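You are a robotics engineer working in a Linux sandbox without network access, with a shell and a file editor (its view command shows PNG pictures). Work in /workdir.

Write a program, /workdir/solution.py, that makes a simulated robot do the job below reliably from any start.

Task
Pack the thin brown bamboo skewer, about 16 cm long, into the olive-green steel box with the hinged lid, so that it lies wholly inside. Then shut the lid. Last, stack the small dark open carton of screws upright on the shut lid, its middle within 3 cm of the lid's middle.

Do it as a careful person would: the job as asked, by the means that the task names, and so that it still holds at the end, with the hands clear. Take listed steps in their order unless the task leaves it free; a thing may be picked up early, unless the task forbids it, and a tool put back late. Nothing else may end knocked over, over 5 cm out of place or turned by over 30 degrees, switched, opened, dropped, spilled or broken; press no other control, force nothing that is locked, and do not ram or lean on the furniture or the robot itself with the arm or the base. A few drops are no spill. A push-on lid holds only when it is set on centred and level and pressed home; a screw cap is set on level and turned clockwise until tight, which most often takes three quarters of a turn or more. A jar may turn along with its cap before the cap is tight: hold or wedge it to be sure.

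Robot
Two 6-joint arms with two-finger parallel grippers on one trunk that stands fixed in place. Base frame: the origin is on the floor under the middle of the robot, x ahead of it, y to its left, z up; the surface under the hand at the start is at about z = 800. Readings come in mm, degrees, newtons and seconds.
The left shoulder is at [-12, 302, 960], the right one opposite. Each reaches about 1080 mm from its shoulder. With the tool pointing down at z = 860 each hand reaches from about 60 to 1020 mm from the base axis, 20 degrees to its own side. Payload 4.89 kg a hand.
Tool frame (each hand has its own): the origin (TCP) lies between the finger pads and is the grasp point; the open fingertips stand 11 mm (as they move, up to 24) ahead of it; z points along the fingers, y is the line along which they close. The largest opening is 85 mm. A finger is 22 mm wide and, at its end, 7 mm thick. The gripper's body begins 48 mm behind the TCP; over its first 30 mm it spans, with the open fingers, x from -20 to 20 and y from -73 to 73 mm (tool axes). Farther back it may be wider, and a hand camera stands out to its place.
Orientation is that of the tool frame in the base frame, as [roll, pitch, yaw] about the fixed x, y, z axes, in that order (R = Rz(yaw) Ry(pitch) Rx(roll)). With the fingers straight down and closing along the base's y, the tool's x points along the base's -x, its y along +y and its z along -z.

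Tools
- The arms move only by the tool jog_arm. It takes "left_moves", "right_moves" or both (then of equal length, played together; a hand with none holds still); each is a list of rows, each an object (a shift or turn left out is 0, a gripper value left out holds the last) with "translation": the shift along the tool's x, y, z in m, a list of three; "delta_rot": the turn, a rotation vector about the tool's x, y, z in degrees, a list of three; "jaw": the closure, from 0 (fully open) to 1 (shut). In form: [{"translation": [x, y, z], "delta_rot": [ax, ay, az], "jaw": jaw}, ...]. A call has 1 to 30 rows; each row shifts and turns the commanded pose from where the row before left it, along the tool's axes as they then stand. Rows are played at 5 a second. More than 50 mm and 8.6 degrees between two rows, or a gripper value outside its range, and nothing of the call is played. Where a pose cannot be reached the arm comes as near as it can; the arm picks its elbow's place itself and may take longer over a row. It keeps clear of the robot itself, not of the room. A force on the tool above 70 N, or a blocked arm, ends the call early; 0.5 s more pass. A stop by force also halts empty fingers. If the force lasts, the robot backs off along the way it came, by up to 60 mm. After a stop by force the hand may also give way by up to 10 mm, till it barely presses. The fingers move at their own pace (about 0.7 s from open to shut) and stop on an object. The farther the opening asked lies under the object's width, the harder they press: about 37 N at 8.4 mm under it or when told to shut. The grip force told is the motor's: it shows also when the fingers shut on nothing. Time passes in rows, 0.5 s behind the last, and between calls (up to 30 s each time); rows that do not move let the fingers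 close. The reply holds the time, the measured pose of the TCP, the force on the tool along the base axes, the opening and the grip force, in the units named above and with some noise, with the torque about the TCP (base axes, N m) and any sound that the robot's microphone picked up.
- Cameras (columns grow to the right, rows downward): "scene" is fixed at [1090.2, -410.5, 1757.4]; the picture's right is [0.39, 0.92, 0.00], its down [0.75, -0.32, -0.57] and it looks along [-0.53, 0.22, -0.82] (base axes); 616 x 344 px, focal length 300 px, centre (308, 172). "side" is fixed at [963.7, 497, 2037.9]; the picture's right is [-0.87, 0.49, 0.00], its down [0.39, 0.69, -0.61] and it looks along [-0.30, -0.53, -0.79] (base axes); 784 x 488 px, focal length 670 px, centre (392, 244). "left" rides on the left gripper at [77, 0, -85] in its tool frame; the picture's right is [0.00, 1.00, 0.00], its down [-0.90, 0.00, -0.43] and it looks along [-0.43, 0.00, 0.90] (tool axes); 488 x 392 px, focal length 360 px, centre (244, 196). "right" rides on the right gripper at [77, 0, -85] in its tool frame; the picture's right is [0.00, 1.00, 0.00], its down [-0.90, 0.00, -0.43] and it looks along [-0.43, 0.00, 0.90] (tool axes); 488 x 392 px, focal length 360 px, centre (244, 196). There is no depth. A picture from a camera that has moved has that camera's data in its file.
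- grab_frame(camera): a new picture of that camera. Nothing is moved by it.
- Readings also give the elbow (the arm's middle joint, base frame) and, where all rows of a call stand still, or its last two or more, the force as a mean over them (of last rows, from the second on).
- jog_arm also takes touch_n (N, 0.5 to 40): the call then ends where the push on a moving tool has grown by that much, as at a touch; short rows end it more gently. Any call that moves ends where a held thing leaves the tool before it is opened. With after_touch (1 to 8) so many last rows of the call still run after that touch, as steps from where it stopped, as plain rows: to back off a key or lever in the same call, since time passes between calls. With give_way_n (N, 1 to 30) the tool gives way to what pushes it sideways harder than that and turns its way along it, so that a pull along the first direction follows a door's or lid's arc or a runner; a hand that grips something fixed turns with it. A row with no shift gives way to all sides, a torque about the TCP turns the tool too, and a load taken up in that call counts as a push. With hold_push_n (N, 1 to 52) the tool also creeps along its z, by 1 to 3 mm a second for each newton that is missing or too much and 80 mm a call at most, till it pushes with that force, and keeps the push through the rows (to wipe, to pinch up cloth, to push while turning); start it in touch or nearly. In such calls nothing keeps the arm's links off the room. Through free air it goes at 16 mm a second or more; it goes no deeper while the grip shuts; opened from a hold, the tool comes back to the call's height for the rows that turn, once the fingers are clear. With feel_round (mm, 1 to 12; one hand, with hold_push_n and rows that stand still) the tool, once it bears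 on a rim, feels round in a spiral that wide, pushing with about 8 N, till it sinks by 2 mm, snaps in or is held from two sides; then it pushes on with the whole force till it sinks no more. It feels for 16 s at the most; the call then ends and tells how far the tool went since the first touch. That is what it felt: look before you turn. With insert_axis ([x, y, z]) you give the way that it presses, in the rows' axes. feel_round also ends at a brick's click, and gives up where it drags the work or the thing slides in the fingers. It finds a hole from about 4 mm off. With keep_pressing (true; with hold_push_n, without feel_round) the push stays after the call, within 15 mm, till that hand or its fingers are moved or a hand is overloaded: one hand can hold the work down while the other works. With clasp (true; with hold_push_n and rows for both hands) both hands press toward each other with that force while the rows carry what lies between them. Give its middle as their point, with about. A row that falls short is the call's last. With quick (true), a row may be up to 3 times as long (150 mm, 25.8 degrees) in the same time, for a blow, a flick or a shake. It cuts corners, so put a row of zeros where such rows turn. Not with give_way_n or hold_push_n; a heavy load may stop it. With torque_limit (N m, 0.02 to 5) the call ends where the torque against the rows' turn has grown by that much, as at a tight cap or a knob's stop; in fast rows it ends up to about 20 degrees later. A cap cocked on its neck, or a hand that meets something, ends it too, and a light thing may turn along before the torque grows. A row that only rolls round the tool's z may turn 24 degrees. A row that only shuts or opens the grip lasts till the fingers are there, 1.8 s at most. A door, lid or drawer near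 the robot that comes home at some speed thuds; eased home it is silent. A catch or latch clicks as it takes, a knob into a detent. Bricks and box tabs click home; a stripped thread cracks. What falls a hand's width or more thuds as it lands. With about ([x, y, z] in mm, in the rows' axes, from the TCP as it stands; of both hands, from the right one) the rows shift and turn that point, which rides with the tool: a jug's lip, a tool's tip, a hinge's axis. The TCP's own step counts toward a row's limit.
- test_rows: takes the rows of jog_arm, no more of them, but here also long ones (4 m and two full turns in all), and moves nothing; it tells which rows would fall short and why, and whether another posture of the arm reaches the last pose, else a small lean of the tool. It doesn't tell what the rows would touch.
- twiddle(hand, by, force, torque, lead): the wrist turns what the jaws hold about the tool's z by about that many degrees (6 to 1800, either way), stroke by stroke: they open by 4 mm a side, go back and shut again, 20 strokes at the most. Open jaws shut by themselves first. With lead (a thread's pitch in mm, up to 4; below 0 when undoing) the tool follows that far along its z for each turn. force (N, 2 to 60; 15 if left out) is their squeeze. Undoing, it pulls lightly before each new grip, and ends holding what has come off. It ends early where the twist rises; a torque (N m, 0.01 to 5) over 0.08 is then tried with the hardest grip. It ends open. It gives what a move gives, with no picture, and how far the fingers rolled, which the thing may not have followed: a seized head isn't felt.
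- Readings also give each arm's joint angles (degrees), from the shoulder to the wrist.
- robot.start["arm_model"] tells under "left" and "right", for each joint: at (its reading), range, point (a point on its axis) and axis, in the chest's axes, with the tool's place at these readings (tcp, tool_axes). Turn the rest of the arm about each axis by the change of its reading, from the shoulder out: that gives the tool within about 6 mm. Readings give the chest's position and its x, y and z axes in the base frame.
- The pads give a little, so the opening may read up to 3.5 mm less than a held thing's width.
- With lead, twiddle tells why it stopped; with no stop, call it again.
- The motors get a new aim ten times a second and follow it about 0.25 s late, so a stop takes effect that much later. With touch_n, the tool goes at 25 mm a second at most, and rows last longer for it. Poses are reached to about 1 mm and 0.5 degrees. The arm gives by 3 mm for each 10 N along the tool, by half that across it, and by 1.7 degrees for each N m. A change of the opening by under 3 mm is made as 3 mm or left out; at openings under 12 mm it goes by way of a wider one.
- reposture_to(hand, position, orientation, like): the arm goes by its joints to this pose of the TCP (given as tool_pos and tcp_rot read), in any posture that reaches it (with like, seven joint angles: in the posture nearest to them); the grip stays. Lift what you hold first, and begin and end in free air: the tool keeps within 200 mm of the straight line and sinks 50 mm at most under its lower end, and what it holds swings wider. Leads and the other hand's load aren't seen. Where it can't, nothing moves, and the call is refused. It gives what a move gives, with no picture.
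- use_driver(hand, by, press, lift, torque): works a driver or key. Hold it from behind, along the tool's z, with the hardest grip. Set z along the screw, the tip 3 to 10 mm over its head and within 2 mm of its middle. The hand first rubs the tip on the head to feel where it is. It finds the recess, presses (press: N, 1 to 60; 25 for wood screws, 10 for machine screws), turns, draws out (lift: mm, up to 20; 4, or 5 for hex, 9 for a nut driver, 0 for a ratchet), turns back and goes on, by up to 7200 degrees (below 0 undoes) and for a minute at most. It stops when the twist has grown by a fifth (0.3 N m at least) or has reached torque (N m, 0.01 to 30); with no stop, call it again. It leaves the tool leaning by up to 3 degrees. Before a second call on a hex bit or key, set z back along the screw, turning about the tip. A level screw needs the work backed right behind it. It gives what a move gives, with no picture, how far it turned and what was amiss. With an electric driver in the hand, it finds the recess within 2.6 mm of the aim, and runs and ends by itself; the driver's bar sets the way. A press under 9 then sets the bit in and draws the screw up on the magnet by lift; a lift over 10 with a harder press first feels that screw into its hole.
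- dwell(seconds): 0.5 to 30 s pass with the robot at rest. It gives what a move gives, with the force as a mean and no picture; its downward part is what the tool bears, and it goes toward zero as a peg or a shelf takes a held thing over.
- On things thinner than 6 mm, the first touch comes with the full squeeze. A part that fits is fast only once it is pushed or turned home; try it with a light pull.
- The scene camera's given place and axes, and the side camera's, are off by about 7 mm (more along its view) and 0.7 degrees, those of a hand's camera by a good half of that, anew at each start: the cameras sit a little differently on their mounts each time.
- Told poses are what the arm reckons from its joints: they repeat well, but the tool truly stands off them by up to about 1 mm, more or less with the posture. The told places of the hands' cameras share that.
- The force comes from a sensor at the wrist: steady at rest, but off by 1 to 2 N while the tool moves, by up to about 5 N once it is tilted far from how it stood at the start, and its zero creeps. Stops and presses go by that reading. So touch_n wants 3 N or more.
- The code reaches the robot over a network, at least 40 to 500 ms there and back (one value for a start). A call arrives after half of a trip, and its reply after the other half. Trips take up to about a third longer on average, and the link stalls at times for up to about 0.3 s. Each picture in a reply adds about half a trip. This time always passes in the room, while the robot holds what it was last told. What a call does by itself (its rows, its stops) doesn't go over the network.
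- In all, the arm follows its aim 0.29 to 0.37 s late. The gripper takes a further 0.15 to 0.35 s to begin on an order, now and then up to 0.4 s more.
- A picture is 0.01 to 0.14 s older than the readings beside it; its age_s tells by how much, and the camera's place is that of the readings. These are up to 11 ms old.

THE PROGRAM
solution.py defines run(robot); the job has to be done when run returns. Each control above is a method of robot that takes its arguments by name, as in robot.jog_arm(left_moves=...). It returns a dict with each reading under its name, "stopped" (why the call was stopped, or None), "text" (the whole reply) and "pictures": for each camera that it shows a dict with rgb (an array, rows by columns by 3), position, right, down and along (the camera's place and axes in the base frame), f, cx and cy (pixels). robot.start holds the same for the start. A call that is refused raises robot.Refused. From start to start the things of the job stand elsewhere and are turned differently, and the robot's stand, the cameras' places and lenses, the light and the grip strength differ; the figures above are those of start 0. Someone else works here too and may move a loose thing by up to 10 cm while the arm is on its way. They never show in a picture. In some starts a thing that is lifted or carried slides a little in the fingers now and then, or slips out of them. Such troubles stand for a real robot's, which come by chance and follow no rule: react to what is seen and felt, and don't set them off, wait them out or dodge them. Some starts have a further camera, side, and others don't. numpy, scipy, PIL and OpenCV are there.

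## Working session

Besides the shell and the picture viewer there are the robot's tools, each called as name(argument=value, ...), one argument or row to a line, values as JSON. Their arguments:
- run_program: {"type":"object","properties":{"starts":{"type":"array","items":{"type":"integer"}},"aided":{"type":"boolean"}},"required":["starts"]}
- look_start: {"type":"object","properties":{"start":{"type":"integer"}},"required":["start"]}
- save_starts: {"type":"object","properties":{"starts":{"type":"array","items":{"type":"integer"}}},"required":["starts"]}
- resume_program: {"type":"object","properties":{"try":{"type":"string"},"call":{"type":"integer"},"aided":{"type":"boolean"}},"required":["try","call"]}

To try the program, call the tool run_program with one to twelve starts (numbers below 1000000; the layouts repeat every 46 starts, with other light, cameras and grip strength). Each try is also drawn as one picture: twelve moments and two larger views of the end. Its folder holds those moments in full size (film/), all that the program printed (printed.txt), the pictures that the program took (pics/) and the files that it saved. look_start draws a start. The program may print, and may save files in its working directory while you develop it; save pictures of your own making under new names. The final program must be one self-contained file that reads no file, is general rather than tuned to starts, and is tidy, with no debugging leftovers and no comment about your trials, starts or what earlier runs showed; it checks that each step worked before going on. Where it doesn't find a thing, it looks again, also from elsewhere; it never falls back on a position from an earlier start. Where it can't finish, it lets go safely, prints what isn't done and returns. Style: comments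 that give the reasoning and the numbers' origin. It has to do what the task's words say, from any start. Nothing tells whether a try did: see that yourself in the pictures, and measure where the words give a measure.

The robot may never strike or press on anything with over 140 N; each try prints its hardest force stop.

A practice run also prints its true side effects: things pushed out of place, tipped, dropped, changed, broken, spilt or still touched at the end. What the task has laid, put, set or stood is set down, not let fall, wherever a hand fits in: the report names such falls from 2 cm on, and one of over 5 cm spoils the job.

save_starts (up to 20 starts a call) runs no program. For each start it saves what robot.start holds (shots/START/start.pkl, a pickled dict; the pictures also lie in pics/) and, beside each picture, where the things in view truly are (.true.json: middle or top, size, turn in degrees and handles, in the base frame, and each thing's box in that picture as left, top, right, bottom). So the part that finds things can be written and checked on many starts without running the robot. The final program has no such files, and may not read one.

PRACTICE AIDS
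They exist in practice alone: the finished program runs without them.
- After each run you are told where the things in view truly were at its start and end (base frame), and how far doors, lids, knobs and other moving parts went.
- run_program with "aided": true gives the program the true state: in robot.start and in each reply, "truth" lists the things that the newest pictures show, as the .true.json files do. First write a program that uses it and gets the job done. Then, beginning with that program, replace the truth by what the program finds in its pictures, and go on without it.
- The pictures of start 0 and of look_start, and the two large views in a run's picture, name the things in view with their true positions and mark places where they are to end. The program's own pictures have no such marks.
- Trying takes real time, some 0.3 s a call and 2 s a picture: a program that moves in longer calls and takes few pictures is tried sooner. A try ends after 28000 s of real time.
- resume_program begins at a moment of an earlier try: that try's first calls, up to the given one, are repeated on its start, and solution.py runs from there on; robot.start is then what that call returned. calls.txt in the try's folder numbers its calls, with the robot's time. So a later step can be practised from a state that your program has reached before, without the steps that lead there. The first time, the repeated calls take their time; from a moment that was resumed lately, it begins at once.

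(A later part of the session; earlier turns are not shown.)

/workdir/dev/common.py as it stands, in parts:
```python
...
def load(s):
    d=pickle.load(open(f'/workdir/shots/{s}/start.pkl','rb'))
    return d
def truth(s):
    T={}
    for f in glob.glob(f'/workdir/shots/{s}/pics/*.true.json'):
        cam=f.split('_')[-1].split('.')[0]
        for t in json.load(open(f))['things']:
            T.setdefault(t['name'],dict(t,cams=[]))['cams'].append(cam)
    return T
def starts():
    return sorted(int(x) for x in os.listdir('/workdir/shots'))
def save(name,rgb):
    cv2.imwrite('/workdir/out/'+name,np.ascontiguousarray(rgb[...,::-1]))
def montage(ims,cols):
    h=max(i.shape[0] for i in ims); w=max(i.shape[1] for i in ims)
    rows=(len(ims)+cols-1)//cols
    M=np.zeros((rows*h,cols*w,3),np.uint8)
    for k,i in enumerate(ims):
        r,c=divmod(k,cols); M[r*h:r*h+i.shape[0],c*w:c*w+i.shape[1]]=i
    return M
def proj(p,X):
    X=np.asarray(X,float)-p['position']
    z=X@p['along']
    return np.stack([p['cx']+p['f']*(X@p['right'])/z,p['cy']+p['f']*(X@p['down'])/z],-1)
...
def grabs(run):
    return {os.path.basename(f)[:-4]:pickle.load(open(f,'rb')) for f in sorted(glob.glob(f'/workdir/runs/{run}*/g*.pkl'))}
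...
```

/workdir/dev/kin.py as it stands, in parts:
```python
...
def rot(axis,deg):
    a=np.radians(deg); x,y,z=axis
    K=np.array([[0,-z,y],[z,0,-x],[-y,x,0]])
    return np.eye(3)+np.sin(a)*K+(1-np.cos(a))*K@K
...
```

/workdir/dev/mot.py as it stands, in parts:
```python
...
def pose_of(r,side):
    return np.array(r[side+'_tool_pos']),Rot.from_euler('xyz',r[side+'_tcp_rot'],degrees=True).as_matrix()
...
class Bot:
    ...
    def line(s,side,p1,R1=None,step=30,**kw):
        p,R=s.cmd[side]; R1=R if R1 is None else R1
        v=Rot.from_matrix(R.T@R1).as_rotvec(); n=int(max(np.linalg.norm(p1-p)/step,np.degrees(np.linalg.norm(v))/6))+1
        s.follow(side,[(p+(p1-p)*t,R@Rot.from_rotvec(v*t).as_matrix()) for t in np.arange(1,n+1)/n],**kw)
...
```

View /workdir/out/z.png

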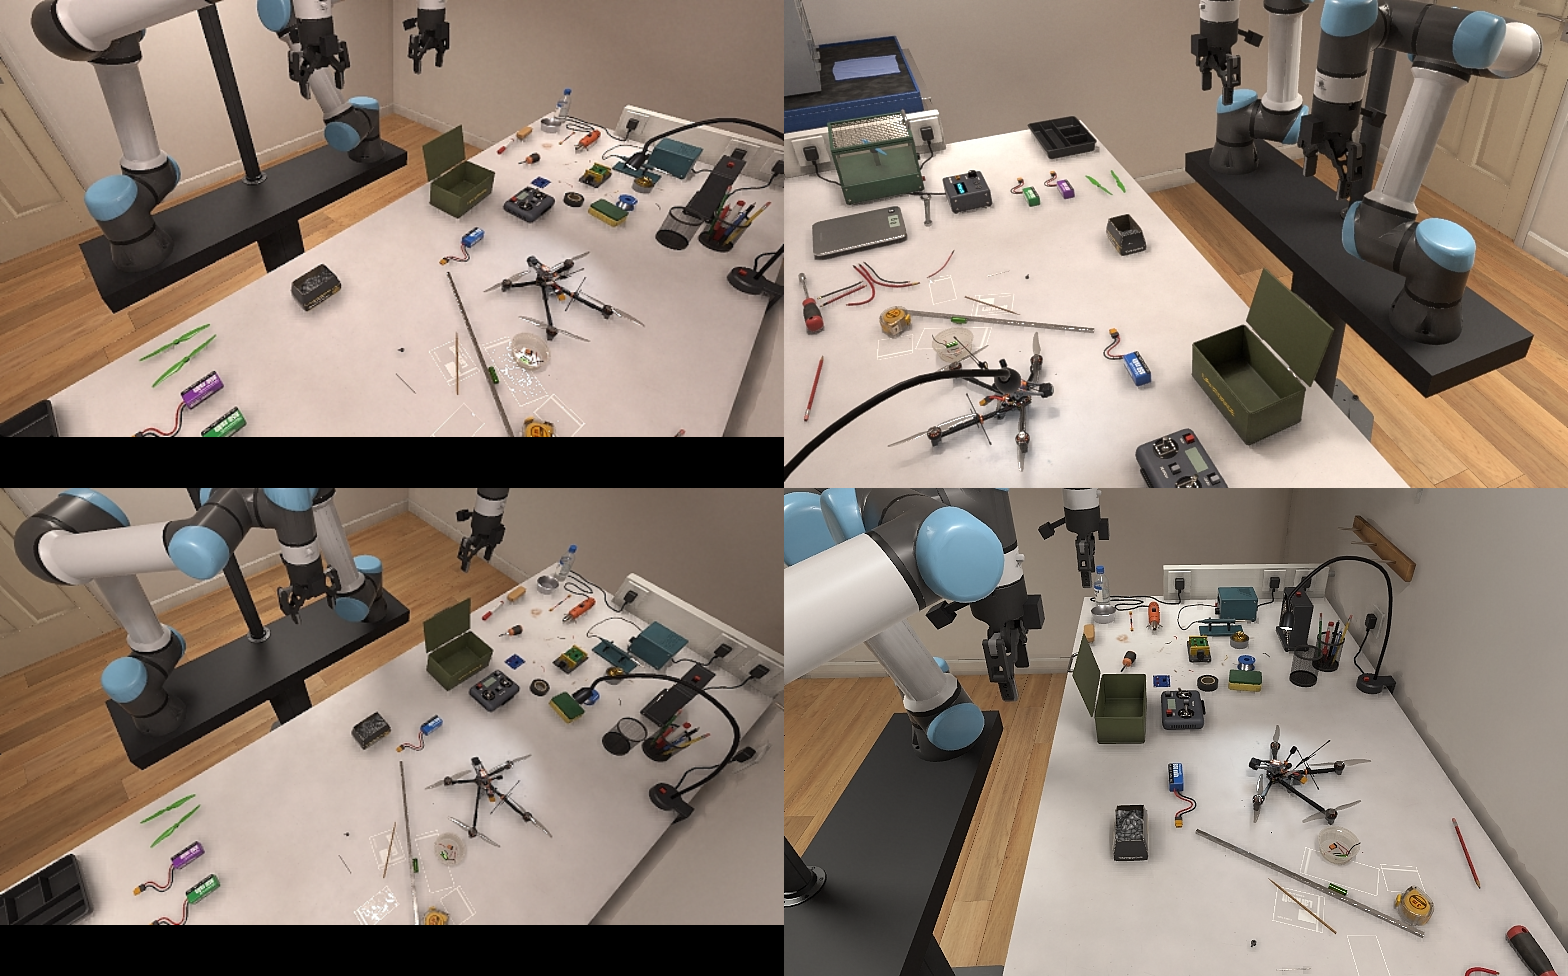

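```bash
cd /workdir/dev; cat >> common.py <<'EOF'
def ray(p,u,v):
    d=p['along']+p['right']*(u-p['cx'])/p['f']+p['down']*(v-p['cy'])/p['f']; return d/np.linalg.norm(d)
def tri(obs):
    A=np.zeros((3,3));b=np.zeros(3)
    for p,u,v in obs:
        d=ray(p,u,v);M=np.eye(3)-np.outer(d,d);A+=M;b+=M@p['position']
    return np.linalg.solve(A,b)
EOF
python3 -c "
from common import *
k=616/784
d=load(4)['pictures']; print(tri([(d['scene'],640*k,165*k),(d['side'],224,380)]))
d=load(40)['pictures']; print(tri([(d['scene'],585*k,207*k),(d['side'],508,102)])); print('bottle top',tri([(d['scene'],572*k,60*k),(d['side'],316,80)]), 'base',tri([(d['scene'],662*k,305*k),(d['side'],588,195)]),'antenna',tri([(d['scene'],498*k,295*k),(d['side'],511,260)]))
"
```

```text
[ 961.49273555  518.41604069 1099.25005194]
[ 900.06635107  387.97538692 1187.96271914]
bottle top [ 423.49542279 1142.49994452  974.98507868] base [1201.29587116  571.99639413  846.63202465] antenna [896.91592769 219.7142179  907.71773143]
```

```bash
cd /workdir/dev; cat > col.py <<'EOF'
from common import *
from kin import *
def white(rgb):
    px=rgb[::4,::4].reshape(-1,3).astype(float)+1
    lum=px.mean(1); sat=px.max(1)/px.min(1)
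    ok=(sat<1.45)&(lum>60)
    px=px[ok];lum=lum[ok]
    return np.median(px[lum>=np.percentile(lum,55)],axis=0)
R={k:[] for k in('white','olive','carton','skewer')}
for s in starts():
    d=load(s);T=truth(s)
    for c,p in d['pictures'].items():
        w=white(p['rgb']); R['white'].append([w[1],np.log(w[0]/w[1]),np.log(w[2]/w[1])])
        im=cv2.GaussianBlur(p['rgb'].astype(np.float32),(0,0),.7)
        def samp(X):
            uv=proj(p,X); H,W=im.shape[:2]
            ok=(uv[:,0]>1)&(uv[:,0]<W-2)&(uv[:,1]>1)&(uv[:,1]<(H-2 if c in('scene','side') else 240))
            uv=np.round(uv[ok]).astype(int); v=(im[uv[:,1],uv[:,0]]+4)/(w+4)
            return np.c_[v[:,1],np.log(v[:,0]/v[:,1]),np.log(v[:,2]/v[:,1])]
        if c in('scene','side'): continue
        b=T['steel battery box']; rs=np.random.RandomState(s)
        X=(rs.uniform(-1,1,(60,3))*[85,45,35])@rot(Z,b['yaw']).T+b['centre']; R['olive']+=list(samp(X))
        b=T['box of wood screws']
        X=(rs.uniform(-1,1,(60,3))*[40,22,18])@rot(Z,b['yaw']).T+b['centre']; R['carton']+=list(samp(X))
for k,v in R.items():
    if v: print(k,len(v));print(np.round(np.percentile(v,[0,1,5,25,50,75,95,99,100],axis=0).T,2))
ims=[]
for s in (1,4,5,10,23,31,40,1003):
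  for c in('scene',):
    p=load(s)['pictures'][c]; w=white(p['rgb']); v=(cv2.GaussianBlur(p['rgb'].astype(np.float32),(0,0),.7)+4)/(w+4)
    a=np.log(v[...,0]/v[...,1]); b=np.log(v[...,2]/v[...,1])
    ol=np.clip((-b-2*a-.1)/.3,0,1)*np.clip((.12-a)/.06,0,1)*np.clip((a+.35)/.1,0,1)*np.clip((.8-v[...,1])/.1,0,1)
    ims.append(np.uint8(np.dstack([np.clip(v[...,1],0,1)*150,ol*255,np.clip(v[...,1],0,1)*150])))
save('z.png',montage(ims[:6],3))
EOF
python3 col.py
```

```text
white 240
[[ 1.4400e+02  1.6017e+02  1.6695e+02  1.8200e+02  1.9200e+02  2.0300e+02
   2.2100e+02  2.3822e+02  2.5500e+02]
 [-9.0000e-02  1.0000e-02  3.0000e-02  6.0000e-02  7.0000e-02  9.0000e-02
   1.1000e-01  1.3000e-01  1.6000e-01]
 [-1.0000e-01 -9.0000e-02 -8.0000e-02 -6.0000e-02 -4.0000e-02 -3.0000e-02
  -1.0000e-02  1.0000e-02  5.0000e-02]]
olive 5285
[[ 0.03  0.06  0.11  0.26  0.35  0.43  0.51  0.54  1.1 ]
 [-0.2  -0.09 -0.07 -0.05 -0.04 -0.02  0.01  0.06  0.21]
 [-0.81 -0.59 -0.48 -0.31 -0.23 -0.17 -0.12 -0.09  0.07]]
carton 3921
[[ 0.03  0.09  0.17  0.27  0.35  0.44  0.58  0.7   1.09]
 [-0.15 -0.05 -0.04 -0.03 -0.02  0.    0.04  0.09  0.18]
 [-0.52 -0.33 -0.12 -0.01  0.01  0.02  0.03  0.04  0.08]]
```

View /workdir/out/z.png

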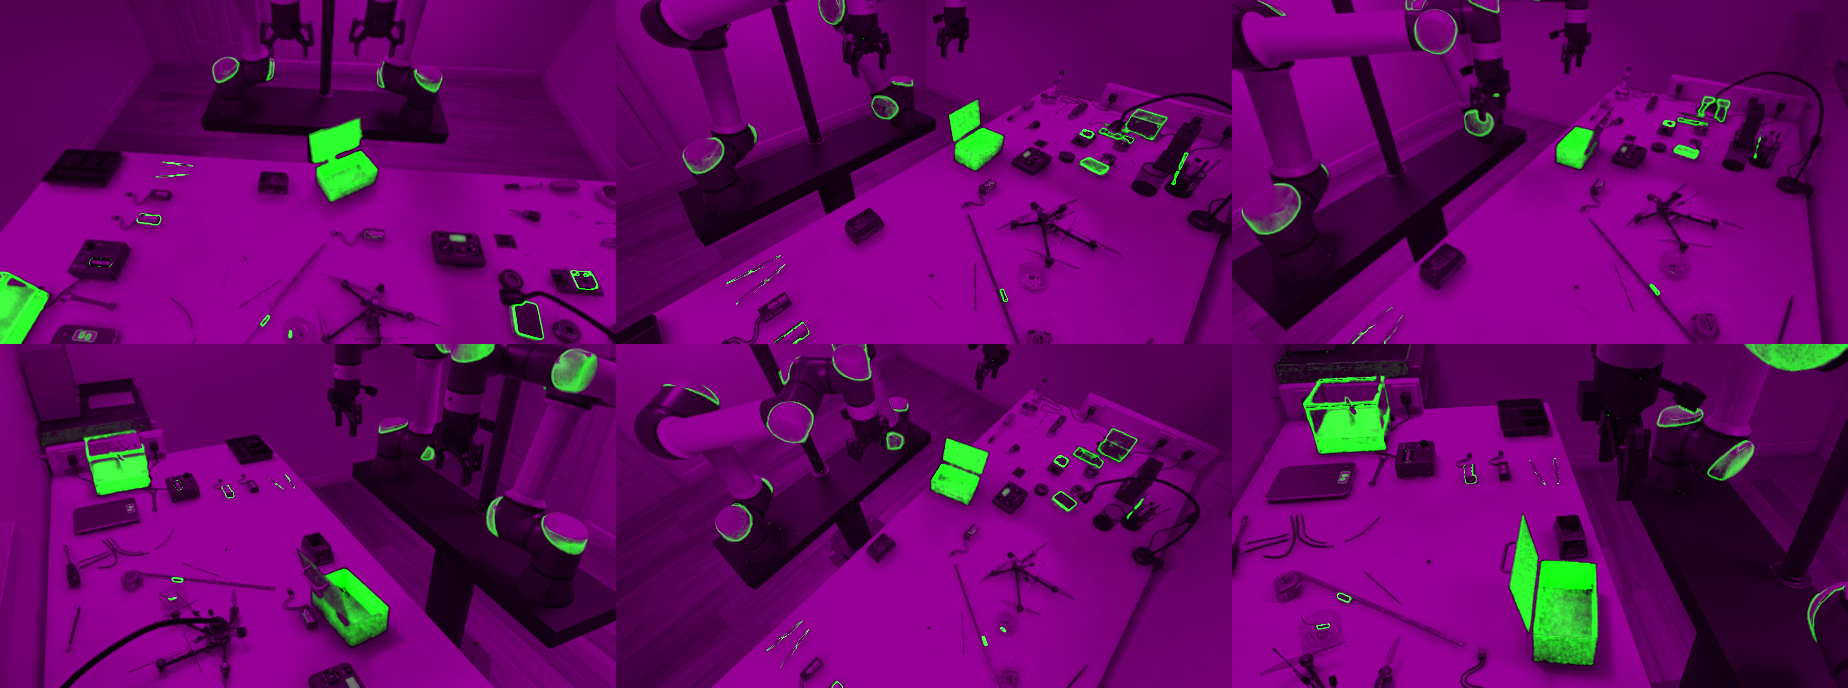

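```bash
cd /workdir/dev; cat > ov.py <<'EOF'
from common import *
from kin import *
from mot import pose_of
G=grabs('006')
def draw(g,cam,segs,box,k=4):
    p=g['pictures'][cam]; x0,y0,x1,y1=box
    im=cv2.resize(p['rgb'][y0:y1,x0:x1],None,fx=k,fy=k,interpolation=cv2.INTER_CUBIC); im=np.uint8(255*(im/255.)**.7)
    for a,b in segs:
        uv=(proj(p,[a,b])-[x0,y0])*k
        cv2.line(im,tuple(np.int32(uv[0])),tuple(np.int32(uv[1])),(0,255,0),1)
    return im
g=G['g12_right_overcarton']; P,R=pose_of(g,'right')
segs=[]
for s in(1,-1):
    pts=[[11,s*49.6,-10],[11,s*49.6,11],[11,s*42.6,11],[-11,s*42.6,11],[-11,s*42.6,-20]]
    pts=[P+R@q for q in pts]; segs+=list(zip(pts,pts[1:]))
a=draw(g,'right',segs,(0,240,488,392),3)
c=np.array([434,-147,800.]); Rc=rot(Z,-90)
def ring(l,w,z): 
    q=[c+Rc@[sx*l,sy*w,z] for sx,sy in((1,1),(1,-1),(-1,-1),(-1,1))]; return list(zip(q,q[1:]+q[:1]))
segs=ring(56,36,26)+ring(48,28,52)
b=draw(g,'right',segs,(160,40,330,220),4); e=draw(G['g13_right_nearcarton'],'right',segs,(110,70,360,360),3)
M=np.zeros((456+870,1464,3),np.uint8); M[:456]=a; M[456:456+720,:680]=b; M[456:,700:1450]=e
save('z.png',M)
EOF
sed -i '1i from kin import *' mot.py; python3 ov.py
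```

```text
(no output)
```

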